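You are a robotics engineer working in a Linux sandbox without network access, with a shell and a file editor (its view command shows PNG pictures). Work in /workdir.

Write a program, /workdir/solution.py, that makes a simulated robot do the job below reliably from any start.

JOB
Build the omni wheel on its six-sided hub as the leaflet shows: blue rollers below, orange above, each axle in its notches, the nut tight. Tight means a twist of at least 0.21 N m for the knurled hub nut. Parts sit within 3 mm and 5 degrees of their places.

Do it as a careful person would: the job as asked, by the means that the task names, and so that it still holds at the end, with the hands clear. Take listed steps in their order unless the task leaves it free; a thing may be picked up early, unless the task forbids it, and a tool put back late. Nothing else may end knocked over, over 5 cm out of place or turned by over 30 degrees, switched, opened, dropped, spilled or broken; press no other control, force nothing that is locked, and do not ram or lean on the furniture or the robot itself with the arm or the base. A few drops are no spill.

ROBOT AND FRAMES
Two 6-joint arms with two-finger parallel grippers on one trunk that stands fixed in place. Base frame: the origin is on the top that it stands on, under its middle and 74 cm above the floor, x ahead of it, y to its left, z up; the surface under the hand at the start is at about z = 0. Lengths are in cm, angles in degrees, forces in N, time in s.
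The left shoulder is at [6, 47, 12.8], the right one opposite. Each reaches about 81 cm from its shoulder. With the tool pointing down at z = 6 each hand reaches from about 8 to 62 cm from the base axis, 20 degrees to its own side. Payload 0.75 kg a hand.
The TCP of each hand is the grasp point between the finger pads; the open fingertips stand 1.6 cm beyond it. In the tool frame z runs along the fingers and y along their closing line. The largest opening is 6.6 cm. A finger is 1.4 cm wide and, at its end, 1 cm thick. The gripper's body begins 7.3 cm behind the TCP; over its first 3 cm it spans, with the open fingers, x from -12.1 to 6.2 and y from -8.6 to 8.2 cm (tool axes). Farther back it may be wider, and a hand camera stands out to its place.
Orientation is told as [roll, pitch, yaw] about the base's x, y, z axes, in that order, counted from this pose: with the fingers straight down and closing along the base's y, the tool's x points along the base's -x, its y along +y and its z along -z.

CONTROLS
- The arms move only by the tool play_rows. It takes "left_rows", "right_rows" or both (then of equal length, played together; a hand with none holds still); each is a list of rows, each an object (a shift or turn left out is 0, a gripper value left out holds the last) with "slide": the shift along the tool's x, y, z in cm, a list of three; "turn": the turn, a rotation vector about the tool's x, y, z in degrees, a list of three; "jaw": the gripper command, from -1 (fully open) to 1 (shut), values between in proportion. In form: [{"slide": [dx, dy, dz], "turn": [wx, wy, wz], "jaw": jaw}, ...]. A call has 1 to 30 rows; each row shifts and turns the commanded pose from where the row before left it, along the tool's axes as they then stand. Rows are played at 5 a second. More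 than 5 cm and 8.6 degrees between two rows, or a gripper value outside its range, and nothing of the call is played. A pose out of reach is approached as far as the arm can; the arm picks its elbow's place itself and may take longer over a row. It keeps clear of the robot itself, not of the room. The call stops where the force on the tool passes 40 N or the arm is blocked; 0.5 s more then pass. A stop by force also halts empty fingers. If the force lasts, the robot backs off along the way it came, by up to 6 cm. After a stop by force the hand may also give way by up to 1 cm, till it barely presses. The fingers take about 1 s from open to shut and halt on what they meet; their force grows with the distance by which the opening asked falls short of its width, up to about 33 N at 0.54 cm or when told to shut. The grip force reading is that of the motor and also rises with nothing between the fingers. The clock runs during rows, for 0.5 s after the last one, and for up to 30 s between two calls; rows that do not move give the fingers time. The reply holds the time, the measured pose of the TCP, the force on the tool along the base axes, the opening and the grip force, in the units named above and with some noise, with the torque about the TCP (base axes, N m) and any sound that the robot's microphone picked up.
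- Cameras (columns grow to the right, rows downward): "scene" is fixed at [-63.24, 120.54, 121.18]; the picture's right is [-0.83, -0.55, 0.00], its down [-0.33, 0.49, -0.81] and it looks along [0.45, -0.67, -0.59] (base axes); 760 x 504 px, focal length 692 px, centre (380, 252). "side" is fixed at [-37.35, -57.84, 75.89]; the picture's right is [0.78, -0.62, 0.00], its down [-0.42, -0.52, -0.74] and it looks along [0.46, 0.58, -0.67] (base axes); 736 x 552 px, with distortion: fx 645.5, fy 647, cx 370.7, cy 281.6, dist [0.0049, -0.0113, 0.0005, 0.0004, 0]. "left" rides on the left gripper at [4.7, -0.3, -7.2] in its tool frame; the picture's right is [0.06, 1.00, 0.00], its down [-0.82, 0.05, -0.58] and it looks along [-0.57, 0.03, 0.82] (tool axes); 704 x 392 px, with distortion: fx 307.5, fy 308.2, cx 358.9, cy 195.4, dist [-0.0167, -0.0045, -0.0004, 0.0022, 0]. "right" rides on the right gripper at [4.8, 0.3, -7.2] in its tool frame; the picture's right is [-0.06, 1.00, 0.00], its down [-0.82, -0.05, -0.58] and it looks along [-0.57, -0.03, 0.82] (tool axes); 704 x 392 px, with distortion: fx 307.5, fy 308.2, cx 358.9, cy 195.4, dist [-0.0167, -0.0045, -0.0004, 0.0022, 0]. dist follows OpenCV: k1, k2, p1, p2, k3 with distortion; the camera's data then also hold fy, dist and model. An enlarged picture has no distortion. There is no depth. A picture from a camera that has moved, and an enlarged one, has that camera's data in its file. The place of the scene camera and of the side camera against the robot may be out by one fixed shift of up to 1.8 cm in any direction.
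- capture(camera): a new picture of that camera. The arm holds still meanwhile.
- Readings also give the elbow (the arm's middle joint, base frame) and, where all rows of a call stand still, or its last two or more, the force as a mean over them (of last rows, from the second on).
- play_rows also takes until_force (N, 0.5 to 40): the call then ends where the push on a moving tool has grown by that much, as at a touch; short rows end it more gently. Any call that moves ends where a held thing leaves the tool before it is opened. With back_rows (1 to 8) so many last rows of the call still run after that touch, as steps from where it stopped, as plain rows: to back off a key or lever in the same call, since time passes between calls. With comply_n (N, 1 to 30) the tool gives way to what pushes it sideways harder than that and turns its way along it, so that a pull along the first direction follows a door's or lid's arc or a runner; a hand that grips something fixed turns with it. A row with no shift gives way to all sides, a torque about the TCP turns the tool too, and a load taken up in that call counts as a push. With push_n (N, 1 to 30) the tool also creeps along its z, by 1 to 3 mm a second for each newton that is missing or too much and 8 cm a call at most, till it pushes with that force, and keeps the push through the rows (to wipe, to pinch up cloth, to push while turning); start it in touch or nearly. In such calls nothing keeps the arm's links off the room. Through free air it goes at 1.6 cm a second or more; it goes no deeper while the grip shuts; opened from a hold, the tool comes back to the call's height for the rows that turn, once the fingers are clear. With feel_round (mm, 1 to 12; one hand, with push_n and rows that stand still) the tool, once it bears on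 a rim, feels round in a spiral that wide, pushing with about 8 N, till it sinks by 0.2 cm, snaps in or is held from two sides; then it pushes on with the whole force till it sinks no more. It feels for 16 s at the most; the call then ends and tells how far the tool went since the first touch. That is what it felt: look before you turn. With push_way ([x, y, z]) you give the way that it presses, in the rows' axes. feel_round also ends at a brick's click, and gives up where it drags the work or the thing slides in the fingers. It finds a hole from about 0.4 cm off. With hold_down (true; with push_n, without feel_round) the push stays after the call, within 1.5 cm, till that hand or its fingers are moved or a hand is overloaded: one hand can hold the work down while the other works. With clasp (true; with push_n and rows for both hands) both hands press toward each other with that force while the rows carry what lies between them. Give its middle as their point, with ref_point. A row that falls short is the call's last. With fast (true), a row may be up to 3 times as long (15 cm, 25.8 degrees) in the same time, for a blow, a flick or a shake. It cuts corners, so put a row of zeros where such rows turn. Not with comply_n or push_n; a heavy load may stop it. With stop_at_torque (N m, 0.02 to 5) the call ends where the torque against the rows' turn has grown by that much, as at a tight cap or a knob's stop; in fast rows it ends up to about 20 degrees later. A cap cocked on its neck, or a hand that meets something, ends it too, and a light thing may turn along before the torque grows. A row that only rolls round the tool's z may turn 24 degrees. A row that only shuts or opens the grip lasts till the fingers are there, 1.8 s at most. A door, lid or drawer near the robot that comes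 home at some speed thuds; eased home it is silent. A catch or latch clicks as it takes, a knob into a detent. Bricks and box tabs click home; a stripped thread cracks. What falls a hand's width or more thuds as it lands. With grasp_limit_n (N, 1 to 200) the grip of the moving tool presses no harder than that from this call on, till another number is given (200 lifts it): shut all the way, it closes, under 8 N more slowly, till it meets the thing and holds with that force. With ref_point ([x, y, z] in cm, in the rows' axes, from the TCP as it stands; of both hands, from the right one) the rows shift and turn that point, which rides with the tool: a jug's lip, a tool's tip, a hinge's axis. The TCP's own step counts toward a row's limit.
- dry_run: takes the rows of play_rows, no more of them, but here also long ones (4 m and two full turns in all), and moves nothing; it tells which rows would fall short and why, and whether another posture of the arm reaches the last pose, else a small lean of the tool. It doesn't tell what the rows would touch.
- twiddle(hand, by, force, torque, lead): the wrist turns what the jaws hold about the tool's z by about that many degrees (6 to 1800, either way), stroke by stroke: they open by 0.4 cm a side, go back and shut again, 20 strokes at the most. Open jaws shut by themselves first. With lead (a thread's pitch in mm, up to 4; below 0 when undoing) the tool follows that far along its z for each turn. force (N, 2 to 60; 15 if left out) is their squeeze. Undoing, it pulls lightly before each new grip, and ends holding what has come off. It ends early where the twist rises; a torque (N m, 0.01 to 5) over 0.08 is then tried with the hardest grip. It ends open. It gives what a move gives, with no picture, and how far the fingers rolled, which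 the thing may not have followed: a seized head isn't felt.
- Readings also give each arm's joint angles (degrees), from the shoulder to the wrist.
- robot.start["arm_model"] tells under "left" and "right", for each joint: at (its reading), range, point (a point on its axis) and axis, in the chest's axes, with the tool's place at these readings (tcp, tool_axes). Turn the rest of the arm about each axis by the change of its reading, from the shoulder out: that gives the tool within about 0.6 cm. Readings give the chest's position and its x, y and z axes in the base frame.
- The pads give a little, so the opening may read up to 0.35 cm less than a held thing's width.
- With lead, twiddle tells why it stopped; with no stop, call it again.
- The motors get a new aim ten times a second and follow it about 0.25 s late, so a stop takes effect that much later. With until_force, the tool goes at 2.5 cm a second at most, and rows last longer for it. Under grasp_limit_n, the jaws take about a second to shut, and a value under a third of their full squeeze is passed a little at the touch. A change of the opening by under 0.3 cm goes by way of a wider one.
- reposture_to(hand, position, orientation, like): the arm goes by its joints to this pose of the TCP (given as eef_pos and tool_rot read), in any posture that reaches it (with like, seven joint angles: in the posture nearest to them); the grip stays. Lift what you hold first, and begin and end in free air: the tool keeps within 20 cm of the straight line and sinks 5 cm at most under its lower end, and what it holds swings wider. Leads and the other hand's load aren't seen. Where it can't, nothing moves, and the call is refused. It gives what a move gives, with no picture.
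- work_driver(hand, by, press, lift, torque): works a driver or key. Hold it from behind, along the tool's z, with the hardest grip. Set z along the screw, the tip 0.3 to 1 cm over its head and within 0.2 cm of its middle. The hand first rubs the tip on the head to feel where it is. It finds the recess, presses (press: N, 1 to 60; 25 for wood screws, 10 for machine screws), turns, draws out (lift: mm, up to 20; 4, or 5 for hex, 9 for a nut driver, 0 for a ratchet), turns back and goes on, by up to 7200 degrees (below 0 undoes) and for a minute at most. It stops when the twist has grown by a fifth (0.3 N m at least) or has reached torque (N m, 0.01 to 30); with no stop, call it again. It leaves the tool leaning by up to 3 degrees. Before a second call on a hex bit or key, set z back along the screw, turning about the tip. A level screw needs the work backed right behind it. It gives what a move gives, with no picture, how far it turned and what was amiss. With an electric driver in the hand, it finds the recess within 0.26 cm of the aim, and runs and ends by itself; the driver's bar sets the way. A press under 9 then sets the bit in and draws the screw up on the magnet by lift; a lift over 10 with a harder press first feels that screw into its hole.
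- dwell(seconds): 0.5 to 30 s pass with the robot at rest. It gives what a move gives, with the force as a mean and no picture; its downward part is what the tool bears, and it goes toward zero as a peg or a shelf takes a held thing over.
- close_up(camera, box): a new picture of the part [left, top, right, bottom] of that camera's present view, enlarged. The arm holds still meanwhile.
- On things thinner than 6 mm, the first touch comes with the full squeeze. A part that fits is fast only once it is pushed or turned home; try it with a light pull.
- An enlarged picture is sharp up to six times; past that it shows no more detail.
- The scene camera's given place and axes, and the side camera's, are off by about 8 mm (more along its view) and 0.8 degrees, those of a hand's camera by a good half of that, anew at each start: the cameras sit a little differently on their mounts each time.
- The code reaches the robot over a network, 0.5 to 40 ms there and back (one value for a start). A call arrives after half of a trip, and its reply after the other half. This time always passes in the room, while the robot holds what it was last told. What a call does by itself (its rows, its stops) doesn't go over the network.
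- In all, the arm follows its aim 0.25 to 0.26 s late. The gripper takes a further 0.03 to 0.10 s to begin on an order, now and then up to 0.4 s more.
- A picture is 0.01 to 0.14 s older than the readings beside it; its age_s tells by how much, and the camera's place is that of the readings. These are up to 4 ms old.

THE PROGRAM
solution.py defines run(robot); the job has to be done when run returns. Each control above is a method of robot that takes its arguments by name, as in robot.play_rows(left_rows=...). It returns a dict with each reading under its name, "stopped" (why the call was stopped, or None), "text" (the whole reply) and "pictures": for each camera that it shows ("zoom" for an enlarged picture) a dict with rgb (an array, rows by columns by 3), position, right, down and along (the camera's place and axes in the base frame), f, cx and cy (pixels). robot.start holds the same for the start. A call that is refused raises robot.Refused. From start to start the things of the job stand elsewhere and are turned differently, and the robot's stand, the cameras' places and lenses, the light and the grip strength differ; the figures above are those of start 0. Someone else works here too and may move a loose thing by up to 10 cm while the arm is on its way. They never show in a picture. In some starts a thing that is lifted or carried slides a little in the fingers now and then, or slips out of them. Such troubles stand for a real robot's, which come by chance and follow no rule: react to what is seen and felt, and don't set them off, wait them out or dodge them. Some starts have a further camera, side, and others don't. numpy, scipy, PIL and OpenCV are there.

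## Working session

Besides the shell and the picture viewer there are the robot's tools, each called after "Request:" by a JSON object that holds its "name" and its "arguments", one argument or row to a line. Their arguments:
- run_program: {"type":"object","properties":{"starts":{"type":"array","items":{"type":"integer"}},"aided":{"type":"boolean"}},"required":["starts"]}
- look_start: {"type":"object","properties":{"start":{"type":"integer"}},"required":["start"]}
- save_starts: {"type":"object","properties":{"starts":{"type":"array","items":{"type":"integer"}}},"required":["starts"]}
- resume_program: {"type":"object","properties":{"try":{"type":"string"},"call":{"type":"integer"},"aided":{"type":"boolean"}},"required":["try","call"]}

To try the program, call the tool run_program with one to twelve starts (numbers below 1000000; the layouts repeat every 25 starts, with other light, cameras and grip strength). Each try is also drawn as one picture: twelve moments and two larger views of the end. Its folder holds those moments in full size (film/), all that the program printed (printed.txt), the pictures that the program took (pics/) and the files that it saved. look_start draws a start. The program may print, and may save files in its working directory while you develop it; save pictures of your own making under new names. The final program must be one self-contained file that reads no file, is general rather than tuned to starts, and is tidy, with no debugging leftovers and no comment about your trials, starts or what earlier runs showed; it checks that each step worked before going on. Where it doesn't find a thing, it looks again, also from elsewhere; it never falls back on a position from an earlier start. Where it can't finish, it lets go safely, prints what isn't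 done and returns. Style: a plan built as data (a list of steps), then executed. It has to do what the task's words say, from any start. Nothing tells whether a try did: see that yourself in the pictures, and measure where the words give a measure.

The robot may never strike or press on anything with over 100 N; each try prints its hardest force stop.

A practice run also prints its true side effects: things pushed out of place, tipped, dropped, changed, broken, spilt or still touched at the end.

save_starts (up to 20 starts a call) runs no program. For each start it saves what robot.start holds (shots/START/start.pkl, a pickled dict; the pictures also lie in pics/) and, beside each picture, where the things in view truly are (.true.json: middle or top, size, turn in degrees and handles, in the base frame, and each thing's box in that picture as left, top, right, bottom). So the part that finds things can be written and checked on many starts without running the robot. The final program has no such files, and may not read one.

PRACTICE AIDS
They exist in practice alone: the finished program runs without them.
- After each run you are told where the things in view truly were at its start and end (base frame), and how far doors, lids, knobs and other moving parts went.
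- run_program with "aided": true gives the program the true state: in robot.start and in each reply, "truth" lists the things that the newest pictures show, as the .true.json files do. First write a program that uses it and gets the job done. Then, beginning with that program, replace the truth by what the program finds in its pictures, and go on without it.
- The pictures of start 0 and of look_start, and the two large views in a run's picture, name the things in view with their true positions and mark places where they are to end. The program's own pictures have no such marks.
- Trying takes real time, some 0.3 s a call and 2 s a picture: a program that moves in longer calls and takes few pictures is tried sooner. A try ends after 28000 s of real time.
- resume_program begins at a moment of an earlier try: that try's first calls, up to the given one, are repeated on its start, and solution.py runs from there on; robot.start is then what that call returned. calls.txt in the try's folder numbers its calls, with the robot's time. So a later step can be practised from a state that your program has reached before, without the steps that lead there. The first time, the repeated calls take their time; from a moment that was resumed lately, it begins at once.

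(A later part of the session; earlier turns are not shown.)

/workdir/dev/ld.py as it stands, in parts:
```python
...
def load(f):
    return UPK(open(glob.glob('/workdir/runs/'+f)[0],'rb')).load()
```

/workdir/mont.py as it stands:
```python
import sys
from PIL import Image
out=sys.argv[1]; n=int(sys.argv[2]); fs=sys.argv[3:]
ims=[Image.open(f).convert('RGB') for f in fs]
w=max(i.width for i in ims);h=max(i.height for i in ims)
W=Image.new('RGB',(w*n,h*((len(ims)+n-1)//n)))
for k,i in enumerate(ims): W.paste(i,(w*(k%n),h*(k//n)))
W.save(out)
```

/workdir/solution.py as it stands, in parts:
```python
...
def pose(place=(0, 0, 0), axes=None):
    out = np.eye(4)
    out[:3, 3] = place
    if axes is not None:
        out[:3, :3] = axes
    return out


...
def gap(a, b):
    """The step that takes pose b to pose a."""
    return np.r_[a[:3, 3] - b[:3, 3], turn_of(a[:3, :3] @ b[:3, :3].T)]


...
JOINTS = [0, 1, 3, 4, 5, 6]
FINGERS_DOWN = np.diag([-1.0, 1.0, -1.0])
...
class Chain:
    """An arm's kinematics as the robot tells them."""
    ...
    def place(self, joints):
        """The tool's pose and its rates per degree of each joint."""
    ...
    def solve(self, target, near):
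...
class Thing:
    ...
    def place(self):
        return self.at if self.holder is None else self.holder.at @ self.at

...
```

View /workdir/v/mretry.png

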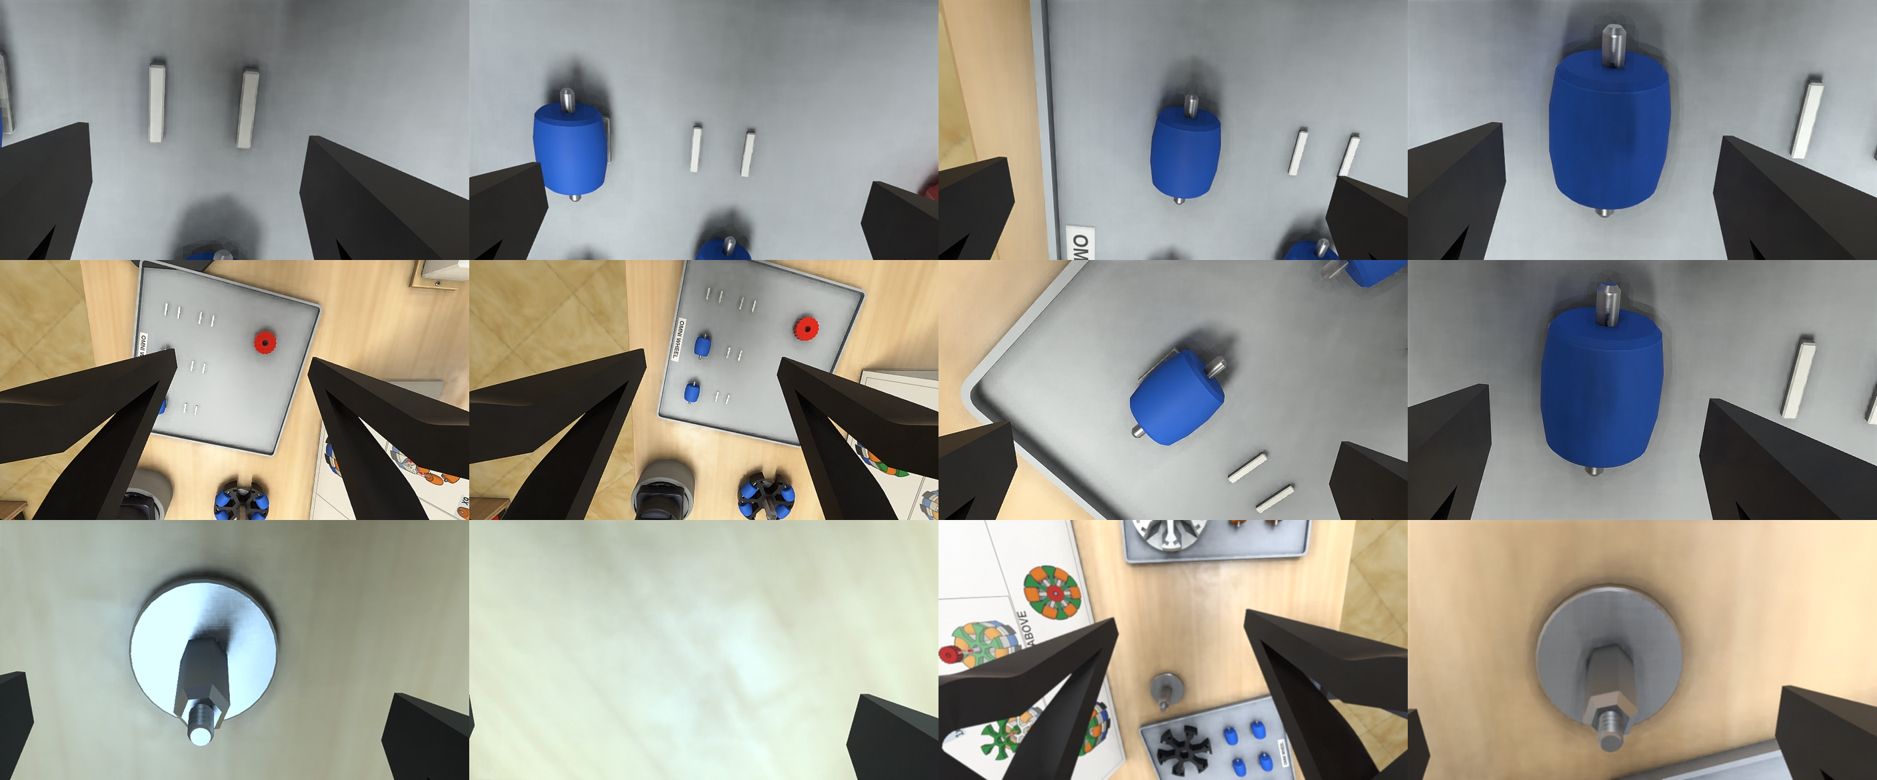

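```bash
cd /workdir && p=runs/051_start50/pics; q=runs/051_start63/pics; python mont.py v/mretry2.png 4 $p/258_zoom.png $p/262_zoom.png $p/269_zoom.png $p/273_zoom.png $q/332_zoom.png $q/338_zoom.png $q/342_zoom.png $q/352_zoom.png $q/368_zoom.png $q/410_zoom.png $q/417_zoom.png $q/420_zoom.png && python -c "
from PIL import Image
i=Image.open('v/mretry2.png'); i.resize((i.width*2//3,i.height*2//3)).save('v/mretry2.png')"; python - <<'E'
import json
for f in ['051_start50/pics/269','051_start50/pics/273','051_start50/pics/282','051_start50/pics/287','051_start50/pics/291','051_start63/pics/338','051_start63/pics/342','051_start63/pics/352','051_start63/pics/368','051_start63/pics/410']:
    d=json.load(open('/workdir/runs/%s_zoom.json'%f)); print(f,d.get('position'),d.get('along'))
E
```

```text
051_start50/pics/269 [5.76, 33.65, 15.64] [0.018, -0.5752, -0.8178]
051_start50/pics/273 [5.76, 32.5, 12.15] [0.0051, -0.5622, -0.827]
051_start50/pics/282 [5.06, 33.89, 15.42] [0.0211, -0.5697, -0.8216]
051_start50/pics/287 [0.47, 33.94, 15.38] [0.0216, -0.5557, -0.8311]
051_start50/pics/291 [1.22, 32.82, 12.15] [0.0007, -0.5503, -0.8349]
051_start63/pics/338 [4.61, 30.66, 15.92] [0.008, -0.5598, -0.8286]
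051_start63/pics/342 [5.49, 30.15, 12.44] [-0.085, -0.5526, -0.829]
051_start63/pics/352 [15.48, 29.68, 29.9] [-0.0345, -0.2734, -0.9613]
051_start63/pics/368 [2.84, 37.14, 15.91] [0.3192, -0.4312, -0.8438]
051_start63/pics/410 [6.31, 36.84, 12.95] [-0.003, -0.5114, -0.8594]
```

View /workdir/v/mretry2.png

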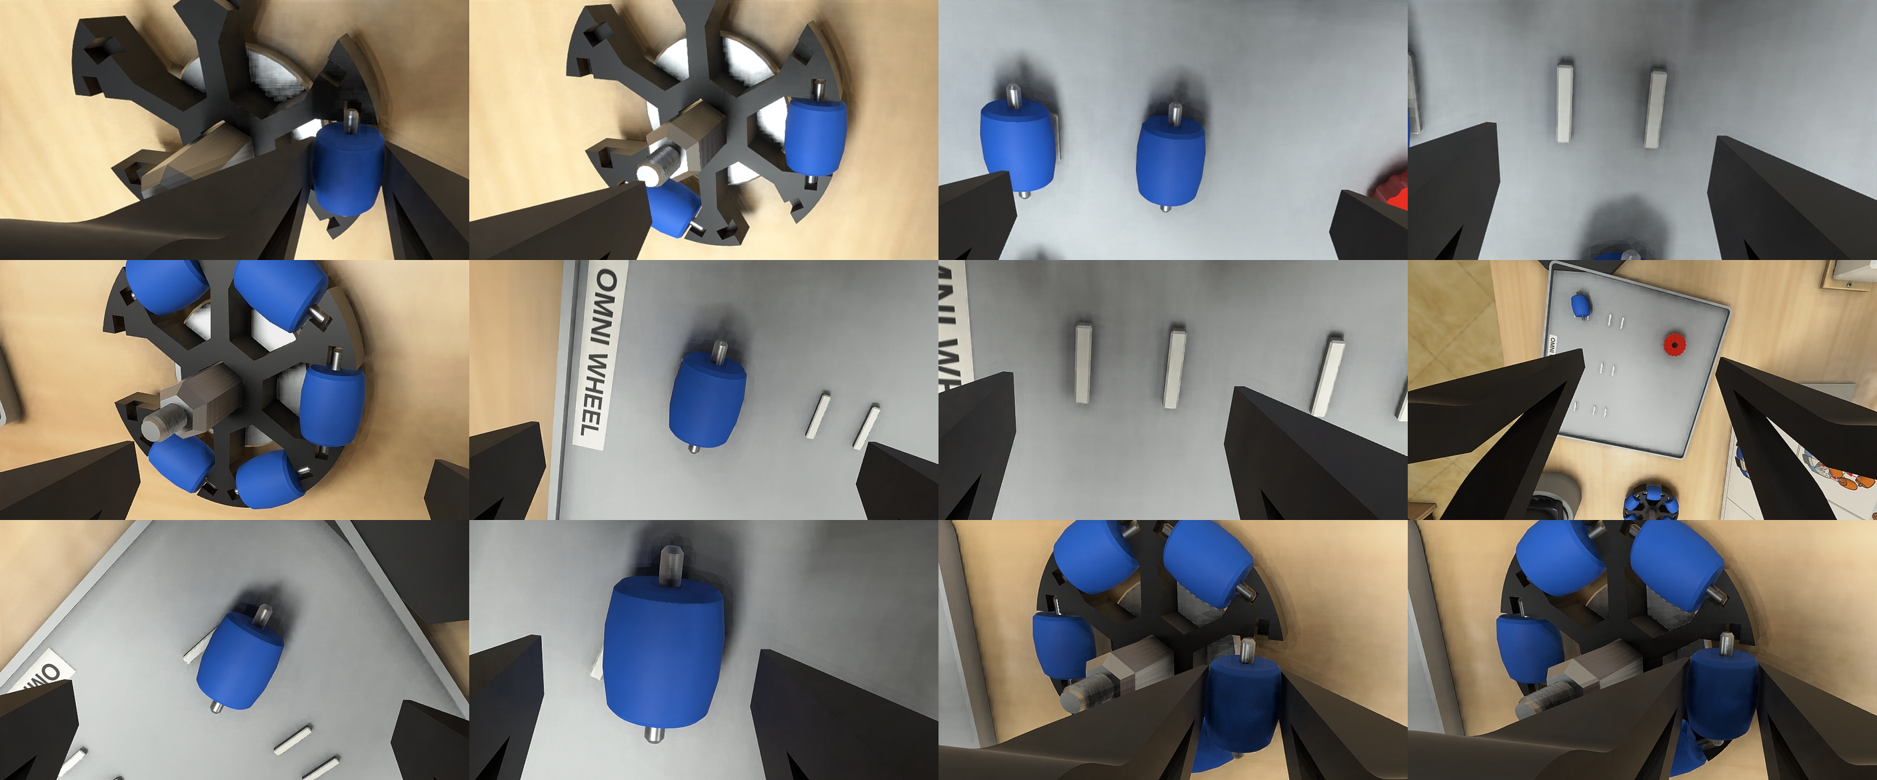

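Request:
{"name": "run_program", "arguments": {
  "starts": [51,53,59,60,61,62,148]
}}

```text
start 51: the program ran to its end; ended at 912 s after 815 calls; force stops 0; side effects: none; picture: runs/053_start51/film.png
truly, at the start (base frame, cm): six-sided hub middle [20.1, -2.5, 3.5], turned -85.0 degrees; lower carrier middle [17.1, 16.2, 1.2], turned -98.0 degrees; middle carrier middle [16.7, -17.7, 1.6], turned -84.0 degrees; star cover middle [18.0, -30.2, 0.8], turned -84.0 degrees; blue roller middle [5.3, 30.7, 1.5], turned -98.0 degrees; blue roller middle [4.4, 23.7, 1.5], turned -98.0 degrees; blue roller middle [3.5, 16.8, 1.5], turned -98.0 degrees; blue roller middle [10.1, 30.0, 1.5], turned -98.0 degrees; blue roller middle [9.2, 23.1, 1.5], turned -98.0 degrees; blue roller middle [8.2, 16.1, 1.5], turned -98.0 degrees; orange roller middle [3.1, -18.4, 1.5], turned -84.0 degrees; orange roller middle [3.9, -25.4, 1.5], turned -84.0 degrees; orange roller middle [4.6, -32.4, 1.5], turned -84.0 degrees; orange roller middle [7.9, -17.9, 1.5], turned -84.0 degrees; orange roller middle [8.6, -24.9, 1.5], turned -84.0 degrees; orange roller middle [9.4, -31.9, 1.5], turned -84.0 degrees
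truly, at the end (base frame, cm): six-sided hub middle [18.2, -0.5, 3.5], turned 114.0 degrees; lower carrier middle [18.2, -0.5, 1.6], turned 54.0 degrees; middle carrier middle [18.1, -0.5, 3.6], turned -126.0 degrees; star cover middle [18.1, -0.5, 5.3], turned -126.0 degrees; blue roller middle [15.9, -3.8, 2.0], turned 143.0 degrees; blue roller middle [16.6, 3.1, 2.0], turned -157.0 degrees; blue roller middle [19.8, -4.2, 2.0], turned 24.0 degrees; blue roller middle [20.5, 2.7, 2.0], turned 143.0 degrees; blue roller middle [14.2, -0.1, 2.0], turned 83.0 degrees; blue roller middle [22.2, -1.0, 2.0], turned 84.0 degrees; orange roller middle [18.6, 3.5, 4.4], turned 173.0 degrees; orange roller middle [17.7, -4.5, 4.4], turned 174.0 degrees; orange roller middle [14.5, -2.0, 4.4], turned -67.0 degrees; orange roller middle [21.4, -2.9, 4.4], turned -127.0 degrees; orange roller middle [14.9, 1.8, 4.4], turned -126.0 degrees; orange roller middle [21.8, 1.1, 4.4], turned -66.0 degrees
The wheel is built and its nut is tight.

start 53: the program ran to its end; ended at 875 s after 842 calls; force stops 0; side effects: none; picture: runs/053_start53/film.png
truly, at the start (base frame, cm): six-sided hub middle [17.4, -1.0, 3.5], turned -77.0 degrees; lower carrier middle [18.2, 21.8, 1.2], turned -83.0 degrees; middle carrier middle [16.5, -14.5, 1.6], turned -82.0 degrees; star cover middle [18.3, -27.0, 0.8], turned -82.0 degrees; blue roller middle [3.1, 32.8, 1.5], turned -83.0 degrees; blue roller middle [4.0, 25.9, 1.5], turned -83.0 degrees; blue roller middle [4.9, 18.9, 1.5], turned -83.0 degrees; blue roller middle [7.9, 33.4, 1.5], turned -83.0 degrees; blue roller middle [8.8, 26.5, 1.5], turned -83.0 degrees; blue roller middle [9.7, 19.5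, 1.5], turned -83.0 degrees; orange roller middle [3.0, -15.8, 1.5], turned -82.0 degrees; orange roller middle [4.0, -22.7, 1.5], turned -82.0 degrees; orange roller middle [5.0, -29.6, 1.5], turned -82.0 degrees; orange roller middle [7.7, -15.1, 1.5], turned -82.0 degrees; orange roller middle [8.7, -22.0, 1.5], turned -82.0 degrees; orange roller middle [9.7, -29.0, 1.5], turned -82.0 degrees
truly, at the end (base frame, cm): six-sided hub middle [16.7, -0.4, 3.5], turned 93.0 degrees; lower carrier middle [16.8, -0.5, 1.6], turned 92.0 degrees; middle carrier middle [16.7, -0.4, 3.6], turned -88.0 degrees; star cover middle [16.7, -0.4, 5.3], turned -89.0 degrees; blue roller middle [17.0, -4.5, 2.0], turned 2.0 degrees; blue roller middle [16.6, 3.5, 2.0], turned -178.0 degrees; blue roller middle [20.3, -2.3, 2.0], turned -118.0 degrees; blue roller middle [13.4, -2.6, 2.0], turned 122.0 degrees; blue roller middle [20.1, 1.7, 2.0], turned 122.0 degrees; blue roller middle [13.3, 1.4, 2.0], turned 62.0 degrees; orange roller middle [14.9, -3.9, 4.4], turned -28.0 degrees; orange roller middle [18.6, 3.1, 4.4], turned -28.0 degrees; orange roller middle [18.8, -3.8, 4.4], turned -148.0 degrees; orange roller middle [12.7, -0.5, 4.4], turned -88.0 degrees; orange roller middle [20.7, -0.3, 4.4], turned -88.0 degrees; orange roller middle [14.6, 3.0, 4.4], turned -147.0 degrees
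The wheel is built and its nut is tight.

start 59: the program crashed; ended at 0 s after 0 calls; force stops 0; side effects: none; picture: runs/053_start59/film.png
truly, at the start (base frame, cm): six-sided hub middle [20.2, 3.7, 3.5], turned -75.0 degrees; lower carrier middle [15.5, 17.2, 1.2], turned -90.0 degrees; middle carrier middle [19.2, -12.7, 1.6], turned -86.0 degrees; star cover middle [20.1, -25.3, 0.8], turned -86.0 degrees; blue roller middle [1.9, 30.1, 1.5], turned -90.0 degrees; blue roller middle [1.9, 23.1, 1.5], turned -90.0 degrees; blue roller middle [1.9, 16.1, 1.5], turned -90.0 degrees; blue roller middle [6.7, 30.0, 1.5], turned -90.0 degrees; blue roller middle [6.7, 23.0, 1.5], turned -90.0 degrees; blue roller middle [6.7, 16.0, 1.5], turned -90.0 degrees; orange roller middle [5.6, -12.9, 1.5], turned -86.0 degrees; orange roller middle [6.1, -19.9, 1.5], turned -86.0 degrees; orange roller middle [6.6, -26.9, 1.5], turned -86.0 degrees; orange roller middle [10.4, -12.6, 1.5], turned -86.0 degrees; orange roller middle [10.9, -19.6, 1.5], turned -86.0 degrees; orange roller middle [11.4, -26.6, 1.5], turned -86.0 degrees
truly, at the end (base frame, cm): six-sided hub middle [20.2, 3.7, 3.5], turned -75.0 degrees; lower carrier middle [15.5, 17.2, 1.2], turned -90.0 degrees; middle carrier middle [19.2, -12.7, 1.6], turned -86.0 degrees; star cover middle [20.1, -25.3, 0.8], turned -86.0 degrees; blue roller middle [1.9, 30.1, 1.5], turned -90.0 degrees; blue roller middle [1.9, 23.1, 1.5], turned -90.0 degrees; blue roller middle [1.9, 16.1, 1.5], turned -90.0 degrees; blue roller middle [6.7, 30.0, 1.5], turned -90.0 degrees; blue roller middle [6.7, 23.0, 1.5], turned -90.0 degrees; blue roller middle [6.7, 16.0, 1.5], turned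 -90.0 degrees; orange roller middle [5.6, -12.9, 1.5], turned -86.0 degrees; orange roller middle [6.1, -19.9, 1.5], turned -86.0 degrees; orange roller middle [6.6, -26.9, 1.5], turned -86.0 degrees; orange roller middle [10.4, -12.6, 1.5], turned -86.0 degrees; orange roller middle [10.9, -19.6, 1.5], turned -86.0 degrees; orange roller middle [11.4, -26.6, 1.5], turned -86.0 degrees
Traceback (most recent call last):
  File "solution.py", line 1953, in run
    job = Builder(robot)
  File "solution.py", line 1565, in __init__
    super().__init__(robot)
    ~~~~~~~~~~~~~~~~^^^^^^^
  File "solution.py", line 1195, in __init__
    super().__init__(robot)
    ~~~~~~~~~~~~~~~~^^^^^^^
  File "solution.py", line 955, in __init__
    super().__init__(robot)
    ~~~~~~~~~~~~~~~~^^^^^^^
  File "solution.py", line 894, in __init__
    self.hands = [Hand(robot, 'left', slice(0, 17)), Hand(robot, 'right', slice(17, 34))]
                  ~~~~^^^^^^^^^^^^^^^^^^^^^^^^^^^^^
  File "solution.py", line 584, in __init__
    self.read(robot.start)
    ~~~~~~~~~^^^^^^^^^^^^^
  File "solution.py", line 592, in read
    self.joints = self.chain.solve(self.reading, np.array(reply[self.side + '_joint angles'])[JOINTS])
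                  ~~~~~~~~~~~~~~~~^^^^^^^^^^^^^^^^^^^^^^^^^^^^^^^^^^^^^^^^^^^^^^^^^^^^^^^^^^^^^^^^^^^^
  File "solution.py", line 546, in solve
    raise OutOfReach('a pose is out of reach')
<run_path>.OutOfReach: a pose is out of reach

start 60: the program ran to its end; ended at 815 s after 732 calls; force stops 0; side effects: none; picture: runs/053_start60/film.png
truly, at the start (base frame, cm): six-sided hub middle [17.5, -0.9, 3.5], turned -86.0 degrees; lower carrier middle [20.6, 15.8, 1.2], turned -85.0 degrees; middle carrier middle [17.7, -18.1, 1.6], turned -93.0 degrees; star cover middle [17.0, -30.7, 0.8], turned -93.0 degrees; blue roller middle [5.9, 27.3, 1.5], turned -85.0 degrees; blue roller middle [6.5, 20.4, 1.5], turned -85.0 degrees; blue roller middle [7.1, 13.4, 1.5], turned -85.0 degrees; blue roller middle [10.7, 27.8, 1.5], turned -85.0 degrees; blue roller middle [11.3, 20.8, 1.5], turned -85.0 degrees; blue roller middle [11.9, 13.8, 1.5], turned -85.0 degrees; orange roller middle [4.1, -16.6, 1.5], turned -93.0 degrees; orange roller middle [3.7, -23.6, 1.5], turned -93.0 degrees; orange roller middle [3.3, -30.6, 1.5], turned -93.0 degrees; orange roller middle [8.9, -16.9, 1.5], turned -93.0 degrees; orange roller middle [8.5, -23.9, 1.5], turned -93.0 degrees; orange roller middle [8.1, -30.9, 1.5], turned -93.0 degrees
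truly, at the end (base frame, cm): six-sided hub middle [17.2, -0.9, 3.5], turned 117.0 degrees; lower carrier middle [17.2, -1.0, 1.6], turned 118.0 degrees; middle carrier middle [17.2, -1.0, 3.6], turned -121.0 degrees; star cover middle [17.2, -1.0, 5.3], turned -122.0 degrees; blue roller middle [15.3, 2.5, 2.0], turned -152.0 degrees; blue roller middle [19.3, 2.4, 2.0], turned 148.0 degrees; blue roller middle [13.2, -0.8, 2.0], turned 88.0 degrees; blue roller middle [19.2, -4.5, 2.0], turned 29.0 degrees; blue roller middle [15.1, -4.3, 2.0], turned 148.0 degrees; blue roller middle [21.2, -1.1, 2.0], turned 88.0 degrees; orange roller middle [20.7, -3.1, 4.4], turned -121.0 degrees; orange roller middle [20.7, 1.0, 4.4], turned -61.0 degrees; orange roller middle [17.2, 3.0, 4.4], turned 179.0 degrees; orange roller middle [13.8, 1.1, 4.4], turned -121.0 degrees; orange roller middle [13.7, -2.9, 4.4], turned -61.0 degrees; orange roller middle [17.2, -4.9, 4.4], turned 179.0 degrees
The wheel is built and its nut is tight.

start 61: the program ran to its end; ended at 821 s after 795 calls; force stops 0; side effects: none; picture: runs/053_start61/film.png
truly, at the start (base frame, cm): six-sided hub middle [16.7, 2.9, 3.5], turned -115.0 degrees; lower carrier middle [19.8, 21.3, 1.2], turned -74.0 degrees; middle carrier middle [19.9, -16.1, 1.6], turned -92.0 degrees; star cover middle [19.3, -28.7, 0.8], turned -92.0 degrees; blue roller middle [3.2, 29.9, 1.5], turned -74.0 degrees; blue roller middle [5.1, 23.1, 1.5], turned -74.0 degrees; blue roller middle [7.1, 16.4, 1.5], turned -74.0 degrees; blue roller middle [7.8, 31.2, 1.5], turned -74.0 degrees; blue roller middle [9.8, 24.5, 1.5], turned -74.0 degrees; blue roller middle [11.7, 17.7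, 1.5], turned -74.0 degrees; orange roller middle [6.3, -14.8, 1.5], turned -92.0 degrees; orange roller middle [6.0, -21.8, 1.5], turned -92.0 degrees; orange roller middle [5.7, -28.8, 1.5], turned -92.0 degrees; orange roller middle [11.1, -15.0, 1.5], turned -92.0 degrees; orange roller middle [10.8, -22.0, 1.5], turned -92.0 degrees; orange roller middle [10.5, -29.0, 1.5], turned -92.0 degrees
truly, at the end (base frame, cm): six-sided hub middle [16.1, 2.7, 3.5], turned 14.0 degrees; lower carrier middle [16.1, 2.7, 1.6], turned 74.0 degrees; middle carrier middle [16.1, 2.7, 3.6], turned 134.0 degrees; star cover middle [16.1, 2.6, 5.3], turned -106.0 degrees; blue roller middle [12.2, 1.7, 2.0], turned 103.0 degrees; blue roller middle [18.9, -0.2, 2.0], turned 44.0 degrees; blue roller middle [14.9, -1.2, 2.0], turned -16.0 degrees; blue roller middle [20.0, 3.5, 2.0], turned 104.0 degrees; blue roller middle [17.2, 6.5, 2.0], turned -16.0 degrees; blue roller middle [13.4, 5.5, 2.0], turned 44.0 degrees; orange roller middle [19.0, 5.4, 4.4], turned 134.0 degrees; orange roller middle [15.2, 6.5, 4.4], turned -166.0 degrees; orange roller middle [17.0, -1.2, 4.4], turned -166.0 degrees; orange roller middle [13.2, -0.1, 4.4], turned 134.0 degrees; orange roller middle [19.9, 1.6, 4.4], turned 74.0 degrees; orange roller middle [12.3, 3.8, 4.4], turned 74.0 degrees
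The wheel is built and its nut is tight.

start 62: the program ran to its end; ended at 868 s after 779 calls; force stops 0; side effects: none; picture: runs/053_start62/film.png
truly, at the start (base frame, cm): six-sided hub middle [20.3, -2.2, 3.5], turned -79.0 degrees; lower carrier middle [20.4, 16.6, 1.2], turned -88.0 degrees; middle carrier middle [17.0, -16.2, 1.6], turned -81.0 degrees; star cover middle [19.0, -28.7, 0.8], turned -81.0 degrees; blue roller middle [6.4, 28.9, 1.5], turned -88.0 degrees; blue roller middle [6.6, 22.0, 1.5], turned -88.0 degrees; blue roller middle [6.9, 15.0, 1.5], turned -88.0 degrees; blue roller middle [11.2, 29.1, 1.5], turned -88.0 degrees; blue roller middle [11.4, 22.1, 1.5], turned -88.0 degrees; blue roller middle [11.7, 15.1, 1.5], turned -88.0 degrees; orange roller middle [3.5, -17.7, 1.5], turned -81.0 degrees; orange roller middle [4.6, -24.6, 1.5], turned -81.0 degrees; orange roller middle [5.7, -31.5, 1.5], turned -81.0 degrees; orange roller middle [8.2, -16.9, 1.5], turned -81.0 degrees; orange roller middle [9.3, -23.9, 1.5], turned -81.0 degrees; orange roller middle [10.5, -30.8, 1.5], turned -81.0 degrees
truly, at the end (base frame, cm): six-sided hub middle [20.1, -2.2, 3.5], turned 142.0 degrees; lower carrier middle [20.1, -2.2, 1.6], turned 142.0 degrees; middle carrier middle [20.1, -2.2, 3.6], turned -98.0 degrees; star cover middle [20.1, -2.3, 5.3], turned -98.0 degrees; blue roller middle [19.5, -6.2, 2.0], turned 172.0 degrees; blue roller middle [17.0, 0.2, 2.0], turned -128.0 degrees; blue roller middle [20.6, 1.7, 2.0], turned 172.0 degrees; blue roller middle [23.3, -4.7, 2.0], turned 52.0 degrees; blue roller middle [16.4, -3.7, 2.0], turned 112.0 degrees; blue roller middle [23.8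, -0.8, 2.0], turned 112.0 degrees; orange roller middle [18.6, 1.4, 4.4], turned -158.0 degrees; orange roller middle [22.6, 0.9, 4.4], turned -38.0 degrees; orange roller middle [21.6, -5.9, 4.4], turned -158.0 degrees; orange roller middle [24.0, -2.8, 4.4], turned -98.0 degrees; orange roller middle [16.2, -1.7, 4.4], turned -98.0 degrees; orange roller middle [17.6, -5.3, 4.4], turned -38.0 degrees
The wheel is built and its nut is tight.

start 148: the program ran to its end; ended at 870 s after 764 calls; force stops 0; side effects: none; picture: runs/053_start148/film.png
truly, at the start (base frame, cm): six-sided hub middle [18.0, 0.0, 3.5], turned -64.0 degrees; lower carrier middle [19.5, 16.2, 1.2], turned -90.0 degrees; middle carrier middle [14.9, -17.3, 1.6], turned -86.0 degrees; star cover middle [15.7, -29.9, 0.8], turned -86.0 degrees; blue roller middle [6.0, 29.0, 1.5], turned -90.0 degrees; blue roller middle [5.9, 22.0, 1.5], turned -90.0 degrees; blue roller middle [5.9, 15.0, 1.5], turned -90.0 degrees; blue roller middle [10.8, 29.0, 1.5], turned -90.0 degrees; blue roller middle [10.7, 22.0, 1.5], turned -90.0 degrees; blue roller middle [10.7, 15.0, 1.5], turned -90.0 degrees; orange roller middle [1.3, -17.5, 1.5], turned -86.0 degrees; orange roller middle [1.7, -24.5, 1.5], turned -86.0 degrees; orange roller middle [2.1, -31.5, 1.5], turned -86.0 degrees; orange roller middle [6.0, -17.2, 1.5], turned -86.0 degrees; orange roller middle [6.5, -24.2, 1.5], turned -86.0 degrees; orange roller middle [6.9, -31.1, 1.5], turned -86.0 degrees
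truly, at the end (base frame, cm): six-sided hub middle [17.8, 0.3, 3.5], turned -80.0 degrees; lower carrier middle [17.7, 0.3, 1.6], turned -140.0 degrees; middle carrier middle [17.8, 0.3, 3.6], turned -80.0 degrees; star cover middle [17.7, 0.2, 5.3], turned -80.0 degrees; blue roller middle [18.4, -3.6, 2.0], turned -170.0 degrees; blue roller middle [20.8, 2.8, 2.0], turned 130.0 degrees; blue roller middle [14.0, 1.6, 2.0], turned -109.0 degrees; blue roller middle [21.4, -1.1, 2.0], turned -110.0 degrees; blue roller middle [17.0, 4.2, 2.0], turned -170.0 degrees; blue roller middle [14.7, -2.3, 2.0], turned -50.0 degrees; orange roller middle [15.2, 3.3, 4.4], turned -140.0 degrees; orange roller middle [19.1, 4.0, 4.4], turned -20.0 degrees; orange roller middle [20.3, -2.8, 4.4], turned -140.0 degrees; orange roller middle [21.7, 1.0, 4.4], turned -80.0 degrees; orange roller middle [16.4, -3.5, 4.4], turned -20.0 degrees; orange roller middle [13.9, -0.4, 4.4], turned -80.0 degrees
The wheel is built and its nut is tight.
```

Request:
{"name": "save_starts", "arguments": {
  "starts": [59,84,109,134]
}}

```text
shots/59: start.pkl, pics/000_scene.true.json, pics/000_right.true.json, pics/000_left.true.json, pics/000_side.true.json
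shots/84: start.pkl, pics/000_scene.true.json, pics/000_right.true.json, pics/000_left.true.json, pics/000_side.true.json
shots/109: start.pkl, pics/000_scene.true.json, pics/000_right.true.json, pics/000_left.true.json, pics/000_side.true.json
shots/134: start.pkl, pics/000_scene.true.json, pics/000_right.true.json, pics/000_left.true.json, pics/000_side.true.json
```

```bash
cd /workdir && ls shots | sort -n | tr '\n' ' '; python - <<'E'
import pickle,glob,numpy as np
np.set_printoptions(precision=1,suppress=True,linewidth=200)
for s in sorted(int(p.split('/')[1]) for p in glob.glob('shots/*/start.pkl')):
    d=pickle.load(open(f'shots/{s}/start.pkl','rb'))
    print(s,*[np.array(d[k]) for k in ('left_eef_pos','left_joint angles','right_joint angles')])
E
```

```text
0 1 2 3 4 5 6 7 8 9 10 11 12 13 14 15 16 17 18 19 20 21 22 23 24 59 84 109 134 0 [39.4 46.9 20.2] [ 0.2 -3.7  0.  99.4  0.1 85.5 -0.4] [ 16.7 -10.4   0.   81.4   0.  110.   16.7]
1 [28.8 -0.3 21.6] [ 64.3  44.1   0.   23.7   0.  113.5  63.7] [ 17.1 -25.5   0.  104.8   0.1 101.8  17.1]
2 [39.4 47.  20.2] [ 0.1 -3.8  0.  99.5 -0.1 85.5 -0.3] [  8.3 -20.    0.   92.7   0.  108.2   8.2]
3 [39.6 46.9 28.4] [  0.3  -2.8   0.   82.6  -0.1 101.3   0.2] [  7.  -16.    0.   94.8  -0.1 102.2   6.8]
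4 [39.6 46.9 25.4] [ 0.2 -3.6  0.  89.3 -0.1 95.6 -0.2] [ 13.9 -14.5   0.   99.2   0.   96.3  13.9]
5 [39.6 46.9 25.3] [ 0.3 -3.6  0.  89.4 -0.1 95.4  0.3] [ 29.8 -19.7   0.  104.    0.   96.7  29.6]
6 [39.5 47.  24.3] [ 0.2 -3.8  0.  91.7 -0.1 93.4 -0.3] [17.1 -8.3  0.  95.2  0.  94.2 17. ]
7 [39.6 46.8 28. ] [  0.3  -2.9   0.   83.5   0.1 100.6  -0.3] [  8.5  -7.2   0.   87.1   0.  101.1   8.4]
8 [39.4 46.9 20.2] [ 0.3 -3.7  0.  99.4 -0.1 85.6  0.3] [  6.6  -9.7   0.   83.4  -0.1 107.4   6.4]
9 [39.5 46.9 21.1] [ 0.2 -3.8  0.  97.8  0.  87.2 -0.4] [13.6  3.2  0.  88.1  0.  89.9 13.4]
10 [39.5 47.  20.2] [ 0.1 -3.7  0.  99.4 -0.2 85.5 -0.3] [ 36.1 -11.2   0.   83.   -0.1 109.3  35.9]
11 [39.6 46.8 28.3] [  0.2  -2.8   0.   82.9   0.1 101.2  -0.4] [  8.5  -4.7   0.   83.6   0.  102.2   8.4]
12 [28.8 -0.3 21.6] [ 64.3  43.9   0.   24.1   0.  113.3  63.8] [ 35.5 -16.3   0.   91.9   0.  105.5  35.4]
13 [39.4 46.8 20.2] [ 0.2 -3.7  0.  99.4  0.1 85.5 -0.3] [ 36.  -10.2   0.   77.6   0.  113.7  35.8]
14 [39.6 46.9 26.7] [ 0.2 -3.4  0.  86.5  0.  98.1 -0.3] [ 14.7 -22.6   0.  104.   -0.1  99.7  14.7]
15 [39.6 46.9 27.2] [ 0.3 -3.2  0.  85.4 -0.1 99.  -0.3] [ 31.1 -11.5   0.   93.3  -0.1  99.2  30.9]
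16 [39.5 47.1 24.7] [-0.2 -3.8  0.  90.8  0.  94.1 -0.3] [  2.6 -17.1   0.  103.    0.1  95.2   2.5]
17 [39.6 46.9 29.4] [  0.3  -2.3   0.   80.1  -0.1 103.5   0.3] [ 17.9  -6.2   0.   83.1  -0.1 104.3  17.7]
18 [39.5 47.  20.2] [ 0.1 -3.7  0.  99.4 -0.1 85.5 -0.4] [ 22.1 -18.8   0.   87.7   0.  112.   22.3]
19 [39.5 46.9 23.5] [ 0.3 -3.8  0.  93.2 -0.1 92.   0.2] [ 16.2 -24.    0.  111.1   0.1  93.8  16.1]
20 [39.6 46.9 28.4] [  0.3  -2.7   0.   82.5  -0.1 101.4   0.3] [ 12.7 -16.6   0.   95.3  -0.1 102.3  12.5]
21 [28.8 -0.5 21.6] [ 64.4  46.1   0.   20.    0.  115.3  63.9] [ -3.8 -16.9   0.   91.3  -0.1 106.6  -4.4]
22 [39.5 46.8 23.9] [ 0.2 -3.8  0.  92.4  0.1 92.7  0.2] [ 27.5 -19.5   0.  106.6   0.   93.8  27.3]
23 [39.4 46.8 23.5] [ 0.3 -3.9  0.  93.2 -0.1 92.   0.3] [ 24.  -19.    0.  106.9   0.   93.1  23.9]
24 [28.7  1.9 21.6] [ 63.3  34.4   0.   41.4   0.1 105.6  62.7] [15.2  1.7  0.  81.2  0.  98.3 15. ]
59 [28.8 -0.8 21.3] [ 64.5  49.7   0.   13.4   0.  118.5  63.9] [ 36.5  -7.6   0.   76.9   0.  111.8  36.2]
84 [39.5 46.9 24.2] [ 0.2 -3.8  0.  91.7 -0.1 93.3  0.3] [ 28.8 -12.3   0.   99.3   0.1  94.1  28.7]
109 [39.5 46.9 20.2] [ 0.2 -3.7  0.  99.4 -0.1 85.5  0.3] [ 14.6 -12.9   0.   83.5   0.  110.5  14.4]
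134 [28.8 -0.7 21.9] [ 64.4  47.5   0.   16.6   0.1 116.7  63.9] [ 21.3 -12.9   0.   91.4   0.  102.5  21.1]
```

```bash
cd /workdir && python - <<'E'
import pickle,numpy as np,runpy
np.set_printoptions(precision=3,suppress=True,linewidth=200)
S=runpy.run_path('solution.py'); globals().update(S)
for s in (59,134,21,1,24):
    d=pickle.load(open(f'shots/{s}/start.pkl','rb'))
    c=Chain(d,'left')
    R=Rotation.from_euler('xyz',d['left_tool_rot'],degrees=True).as_matrix()@FINGERS_DOWN
    reading=pose(d['left_eef_pos'],R)
    j=np.array(d['left_joint angles'])[JOINTS]
    at,rates=c.place(j)
    print(s,'rest',c.rest,'j',j,'miss',gap(reading,at),'sv',np.linalg.svd(rates)[1])
    print('  ranges',c.ranges.tolist())
    for e in (0,5,8,10,12,13,14,15,16,18,20,25):
        k=j.copy();k[2]=e; print('   e',e,'det',round(np.linalg.det(c.place(k)[1]),4),end=';')
    print()
    try: print('  solved',c.solve(reading,j))
    except Exception as x: print('  fail',x)
print(d['arm_model']['left'])
E
```

```text
59 rest [ 64.49  49.7   13.36   0.05 118.5   63.93] j [ 64.5  49.7  13.4   0.  118.5  63.9] miss [ 0.006 -0.007  0.038 -0.038  0.045  0.045] sv [1.93  1.712 0.822 0.702 0.583 0.008]
  ranges [[-175.0, 175.0], [-104.0, 70.0], [2.0, 178.0], [-175.0, 175.0], [-105.0, 126.0], [-175.0, 175.0]]
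   e 0 det -0.0414;   e 5 det -0.0238;   e 8 det -0.0125;   e 10 det -0.0048;   e 12 det 0.0031;   e 13 det 0.0071;   e 14 det 0.0112;   e 15 det 0.0152;   e 16 det 0.0193;   e 18 det 0.0276;   e 20 det 0.0359;   e 25 det 0.0569;
  fail a pose is out of reach
134 rest [ 64.45  47.47  16.58   0.06 116.73  63.89] j [ 64.4  47.5  16.6   0.1 116.7  63.9] miss [-0.026 -0.003  0.037  0.017 -0.085 -0.009] sv [1.933 1.707 0.836 0.701 0.581 0.019]
  ranges [[-175.0, 175.0], [-104.0, 70.0], [2.0, 178.0], [-175.0, 175.0], [-105.0, 126.0], [-175.0, 175.0]]
   e 0 det -0.0409;   e 5 det -0.0235;   e 8 det -0.0124;   e 10 det -0.0047;   e 12 det 0.0031;   e 13 det 0.0071;   e 14 det 0.0112;   e 15 det 0.0152;   e 16 det 0.0193;   e 18 det 0.0276;   e 20 det 0.0359;   e 25 det 0.0569;
  solved [ 64.458  47.538  16.446   0.007 116.794  63.908]
21 rest [ 64.36  46.06  19.97   0.05 115.31  63.85] j [ 64.4  46.1  20.    0.  115.3  63.9] miss [ 0.007 -0.016  0.021 -0.061  0.033 -0.055] sv [1.933 1.697 0.853 0.7   0.579 0.031]
  ranges [[-175.0, 175.0], [-104.0, 70.0], [2.0, 178.0], [-175.0, 175.0], [-105.0, 126.0], [-175.0, 175.0]]
   e 0 det -0.0407;   e 5 det -0.0235;   e 8 det -0.0124;   e 10 det -0.0048;   e 12 det 0.003;   e 13 det 0.007;   e 14 det 0.011;   e 15 det 0.0151;   e 16 det 0.0192;   e 18 det 0.0274;   e 20 det 0.0358;   e 25 det 0.0568;
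  solved [ 64.381  46.243  19.679   0.06  115.438  63.85 ]
1 rest [ 64.26  44.12  23.71   0.03 113.52  63.74] j [ 64.3  44.1  23.7   0.  113.5  63.7] miss [ 0.032 -0.003 -0.003  0.03   0.068  0.044] sv [1.935 1.689 0.871 0.699 0.576 0.045]
  ranges [[-175.0, 175.0], [-104.0, 70.0], [2.0, 178.0], [-175.0, 175.0], [-105.0, 126.0], [-175.0, 175.0]]
   e 0 det -0.0401;   e 5 det -0.0232;   e 8 det -0.0123;   e 10 det -0.0047;   e 12 det 0.003;   e 13 det 0.007;   e 14 det 0.011;   e 15 det 0.015;   e 16 det 0.0191;   e 18 det 0.0273;   e 20 det 0.0356;   e 25 det 0.0567;
  solved [ 64.252  44.388  23.157   0.053 113.811  63.716]
24 rest [ 63.28  34.44  41.37   0.11 105.58  62.69] j [ 63.3  34.4  41.4   0.1 105.6  62.7] miss [ 0.002 -0.031 -0.01   0.001  0.016 -0.018] sv [1.934 1.64  0.947 0.684 0.552 0.106]
  ranges [[-175.0, 175.0], [-104.0, 70.0], [2.0, 178.0], [-175.0, 175.0], [-105.0, 126.0], [-175.0, 175.0]]
   e 0 det -0.0355;   e 5 det -0.0208;   e 8 det -0.0111;   e 10 det -0.0043;   e 12 det 0.0028;   e 13 det 0.0064;   e 14 det 0.0101;   e 15 det 0.0139;   e 16 det 0.0176;   e 18 det 0.0253;   e 20 det 0.0332;   e 25 det 0.0534;
  solved [ 63.309  34.504  41.238   0.114 105.666  62.694]
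{'at': [63.28, 34.44, 0.0, 41.37, 0.11, 105.58, 62.69], 'range': [[-175.0, 175.0], [-104.0, 70.0], [0.0, 0.0], [2.0, 178.0], [-175.0, 175.0], [-105.0, 126.0], [-175.0, 175.0]], 'point': [[6.0, 47.0, -4.8], [6.0, 47.0, 0.0], [6.0, 47.0, 0.0], [15.84, 27.46, 21.38], [24.55, 10.14, 26.28], [28.91, 1.48, 28.73], [28.78, 1.7, 18.26]], 'axis': [[0.0, 0.0, -1.0], [0.8932, 0.4496, 0.0], [0.0, 0.0, 0.0], [0.8932, 0.4496, 0.0], [-0.4359, 0.866, -0.2452], [0.8935, 0.4491, -0.0019], [0.0126, -0.0208, 0.9997]], 'slides': [False, False, False, False, False, False, False], 'tcp': [28.67, 1.89, 8.77], 'tool_axes': [[-0.9999, 0.01, 0.012], [0.0103, 0.9997, 0.0207], [-0.0118, 0.0208, -0.9997]]}
```

View /workdir/shots/59/pics/000_scene.png

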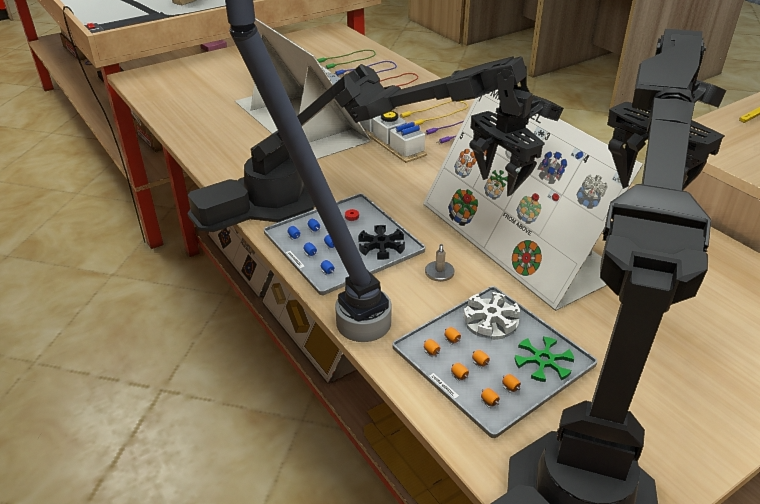

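Request:
{"name": "save_starts", "arguments": {
  "starts": [200,201,202,203,204,205,206,207,208,209,210,211,212,213,214,215,216,217,218,219]
}}

```text
shots/200: start.pkl, pics/000_scene.true.json, pics/000_right.true.json, pics/000_left.true.json, pics/000_side.true.json
shots/201: start.pkl, pics/000_scene.true.json, pics/000_right.true.json, pics/000_left.true.json, pics/000_side.true.json
shots/202: start.pkl, pics/000_scene.true.json, pics/000_right.true.json, pics/000_left.true.json, pics/000_side.true.json
shots/203: start.pkl, pics/000_scene.true.json, pics/000_right.true.json, pics/000_left.true.json, pics/000_side.true.json
shots/204: start.pkl, pics/000_scene.true.json, pics/000_right.true.json, pics/000_left.true.json, pics/000_side.true.json
shots/205: start.pkl, pics/000_scene.true.json, pics/000_right.true.json, pics/000_left.true.json, pics/000_side.true.json
shots/206: start.pkl, pics/000_scene.true.json, pics/000_right.true.json, pics/000_left.true.json, pics/000_side.true.json
shots/207: start.pkl, pics/000_scene.true.json, pics/000_right.true.json, pics/000_left.true.json, pics/000_side.true.json
shots/208: start.pkl, pics/000_scene.true.json, pics/000_right.true.json, pics/000_left.true.json, pics/000_side.true.json
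shots/209: start.pkl, pics/000_scene.true.json, pics/000_right.true.json, pics/000_left.true.json, pics/000_side.true.json
shots/210: start.pkl, pics/000_scene.true.json, pics/000_right.true.json, pics/000_left.true.json, pics/000_side.true.json
shots/211: start.pkl, pics/000_scene.true.json, pics/000_right.true.json, pics/000_left.true.json, pics/000_side.true.json
shots/212: start.pkl, pics/000_scene.true.json, pics/000_right.true.json, pics/000_left.true.json, pics/000_side.true.json
shots/213: start.pkl, pics/000_scene.true.json, pics/000_right.true.json, pics/000_left.true.json, pics/000_side.true.json
shots/214: start.pkl, pics/000_scene.true.json, pics/000_right.true.json, pics/000_left.true.json, pics/000_side.true.json
shots/215: start.pkl, pics/000_scene.true.json, pics/000_right.true.json, pics/000_left.true.json, pics/000_side.true.json
shots/216: start.pkl, pics/000_scene.true.json, pics/000_right.true.json, pics/000_left.true.json, pics/000_side.true.json
shots/217: start.pkl, pics/000_scene.true.json, pics/000_right.true.json, pics/000_left.true.json, pics/000_side.true.json
shots/218: start.pkl, pics/000_scene.true.json, pics/000_right.true.json, pics/000_left.true.json, pics/000_side.true.json
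shots/219: start.pkl, pics/000_scene.true.json, pics/000_right.true.json, pics/000_left.true.json, pics/000_side.true.json
```

Request:
{"name": "save_starts", "arguments": {
  "starts": [220,221,222,223,224,225,226,227,228,229,230,231,232,233,234,235,236,237,238,239]
}}

```text
shots/220: start.pkl, pics/000_scene.true.json, pics/000_right.true.json, pics/000_left.true.json, pics/000_side.true.json
shots/221: start.pkl, pics/000_scene.true.json, pics/000_right.true.json, pics/000_left.true.json, pics/000_side.true.json
shots/222: start.pkl, pics/000_scene.true.json, pics/000_right.true.json, pics/000_left.true.json, pics/000_side.true.json
shots/223: start.pkl, pics/000_scene.true.json, pics/000_right.true.json, pics/000_left.true.json, pics/000_side.true.json
shots/224: start.pkl, pics/000_scene.true.json, pics/000_right.true.json, pics/000_left.true.json, pics/000_side.true.json
shots/225: start.pkl, pics/000_scene.true.json, pics/000_right.true.json, pics/000_left.true.json, pics/000_side.true.json
shots/226: start.pkl, pics/000_scene.true.json, pics/000_right.true.json, pics/000_left.true.json, pics/000_side.true.json
shots/227: start.pkl, pics/000_scene.true.json, pics/000_right.true.json, pics/000_left.true.json, pics/000_side.true.json
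shots/228: start.pkl, pics/000_scene.true.json, pics/000_right.true.json, pics/000_left.true.json, pics/000_side.true.json
shots/229: start.pkl, pics/000_scene.true.json, pics/000_right.true.json, pics/000_left.true.json, pics/000_side.true.json
shots/230: start.pkl, pics/000_scene.true.json, pics/000_right.true.json, pics/000_left.true.json, pics/000_side.true.json
shots/231: start.pkl, pics/000_scene.true.json, pics/000_right.true.json, pics/000_left.true.json, pics/000_side.true.json
shots/232: start.pkl, pics/000_scene.true.json, pics/000_right.true.json, pics/000_left.true.json, pics/000_side.true.json
shots/233: start.pkl, pics/000_scene.true.json, pics/000_right.true.json, pics/000_left.true.json, pics/000_side.true.json
shots/234: start.pkl, pics/000_scene.true.json, pics/000_right.true.json, pics/000_left.true.json, pics/000_side.true.json
shots/235: start.pkl, pics/000_scene.true.json, pics/000_right.true.json, pics/000_left.true.json, pics/000_side.true.json
shots/236: start.pkl, pics/000_scene.true.json, pics/000_right.true.json, pics/000_left.true.json, pics/000_side.true.json
shots/237: start.pkl, pics/000_scene.true.json, pics/000_right.true.json, pics/000_left.true.json, pics/000_side.true.json
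shots/238: start.pkl, pics/000_scene.true.json, pics/000_right.true.json, pics/000_left.true.json, pics/000_side.true.json
shots/239: start.pkl, pics/000_scene.true.json, pics/000_right.true.json, pics/000_left.true.json, pics/000_side.true.json
```

Request:
{"name": "save_starts", "arguments": {
  "starts": [240,241,242,243,244,245,246,247,248,249,250,251,252,253,254,255,256,257,258,259]
}}

```text
shots/240: start.pkl, pics/000_scene.true.json, pics/000_right.true.json, pics/000_left.true.json, pics/000_side.true.json
shots/241: start.pkl, pics/000_scene.true.json, pics/000_right.true.json, pics/000_left.true.json, pics/000_side.true.json
shots/242: start.pkl, pics/000_scene.true.json, pics/000_right.true.json, pics/000_left.true.json, pics/000_side.true.json
shots/243: start.pkl, pics/000_scene.true.json, pics/000_right.true.json, pics/000_left.true.json, pics/000_side.true.json
shots/244: start.pkl, pics/000_scene.true.json, pics/000_right.true.json, pics/000_left.true.json, pics/000_side.true.json
start 245: the simulator could not run this start; take another
shots/246: start.pkl, pics/000_scene.true.json, pics/000_right.true.json, pics/000_left.true.json, pics/000_side.true.json
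shots/247: start.pkl, pics/000_scene.true.json, pics/000_right.true.json, pics/000_left.true.json, pics/000_side.true.json
shots/248: start.pkl, pics/000_scene.true.json, pics/000_right.true.json, pics/000_left.true.json, pics/000_side.true.json
shots/249: start.pkl, pics/000_scene.true.json, pics/000_right.true.json, pics/000_left.true.json, pics/000_side.true.json
shots/250: start.pkl, pics/000_scene.true.json, pics/000_right.true.json, pics/000_left.true.json, pics/000_side.true.json
shots/251: start.pkl, pics/000_scene.true.json, pics/000_right.true.json, pics/000_left.true.json, pics/000_side.true.json
shots/252: start.pkl, pics/000_scene.true.json, pics/000_right.true.json, pics/000_left.true.json, pics/000_side.true.json
shots/253: start.pkl, pics/000_scene.true.json, pics/000_right.true.json, pics/000_left.true.json, pics/000_side.true.json
shots/254: start.pkl, pics/000_scene.true.json, pics/000_right.true.json, pics/000_left.true.json, pics/000_side.true.json
shots/255: start.pkl, pics/000_scene.true.json, pics/000_right.true.json, pics/000_left.true.json, pics/000_side.true.json
shots/256: start.pkl, pics/000_scene.true.json, pics/000_right.true.json, pics/000_left.true.json, pics/000_side.true.json
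shots/257: start.pkl, pics/000_scene.true.json, pics/000_right.true.json, pics/000_left.true.json, pics/000_side.true.json
shots/258: start.pkl, pics/000_scene.true.json, pics/000_right.true.json, pics/000_left.true.json, pics/000_side.true.json
shots/259: start.pkl, pics/000_scene.true.json, pics/000_right.true.json, pics/000_left.true.json, pics/000_side.true.json
```

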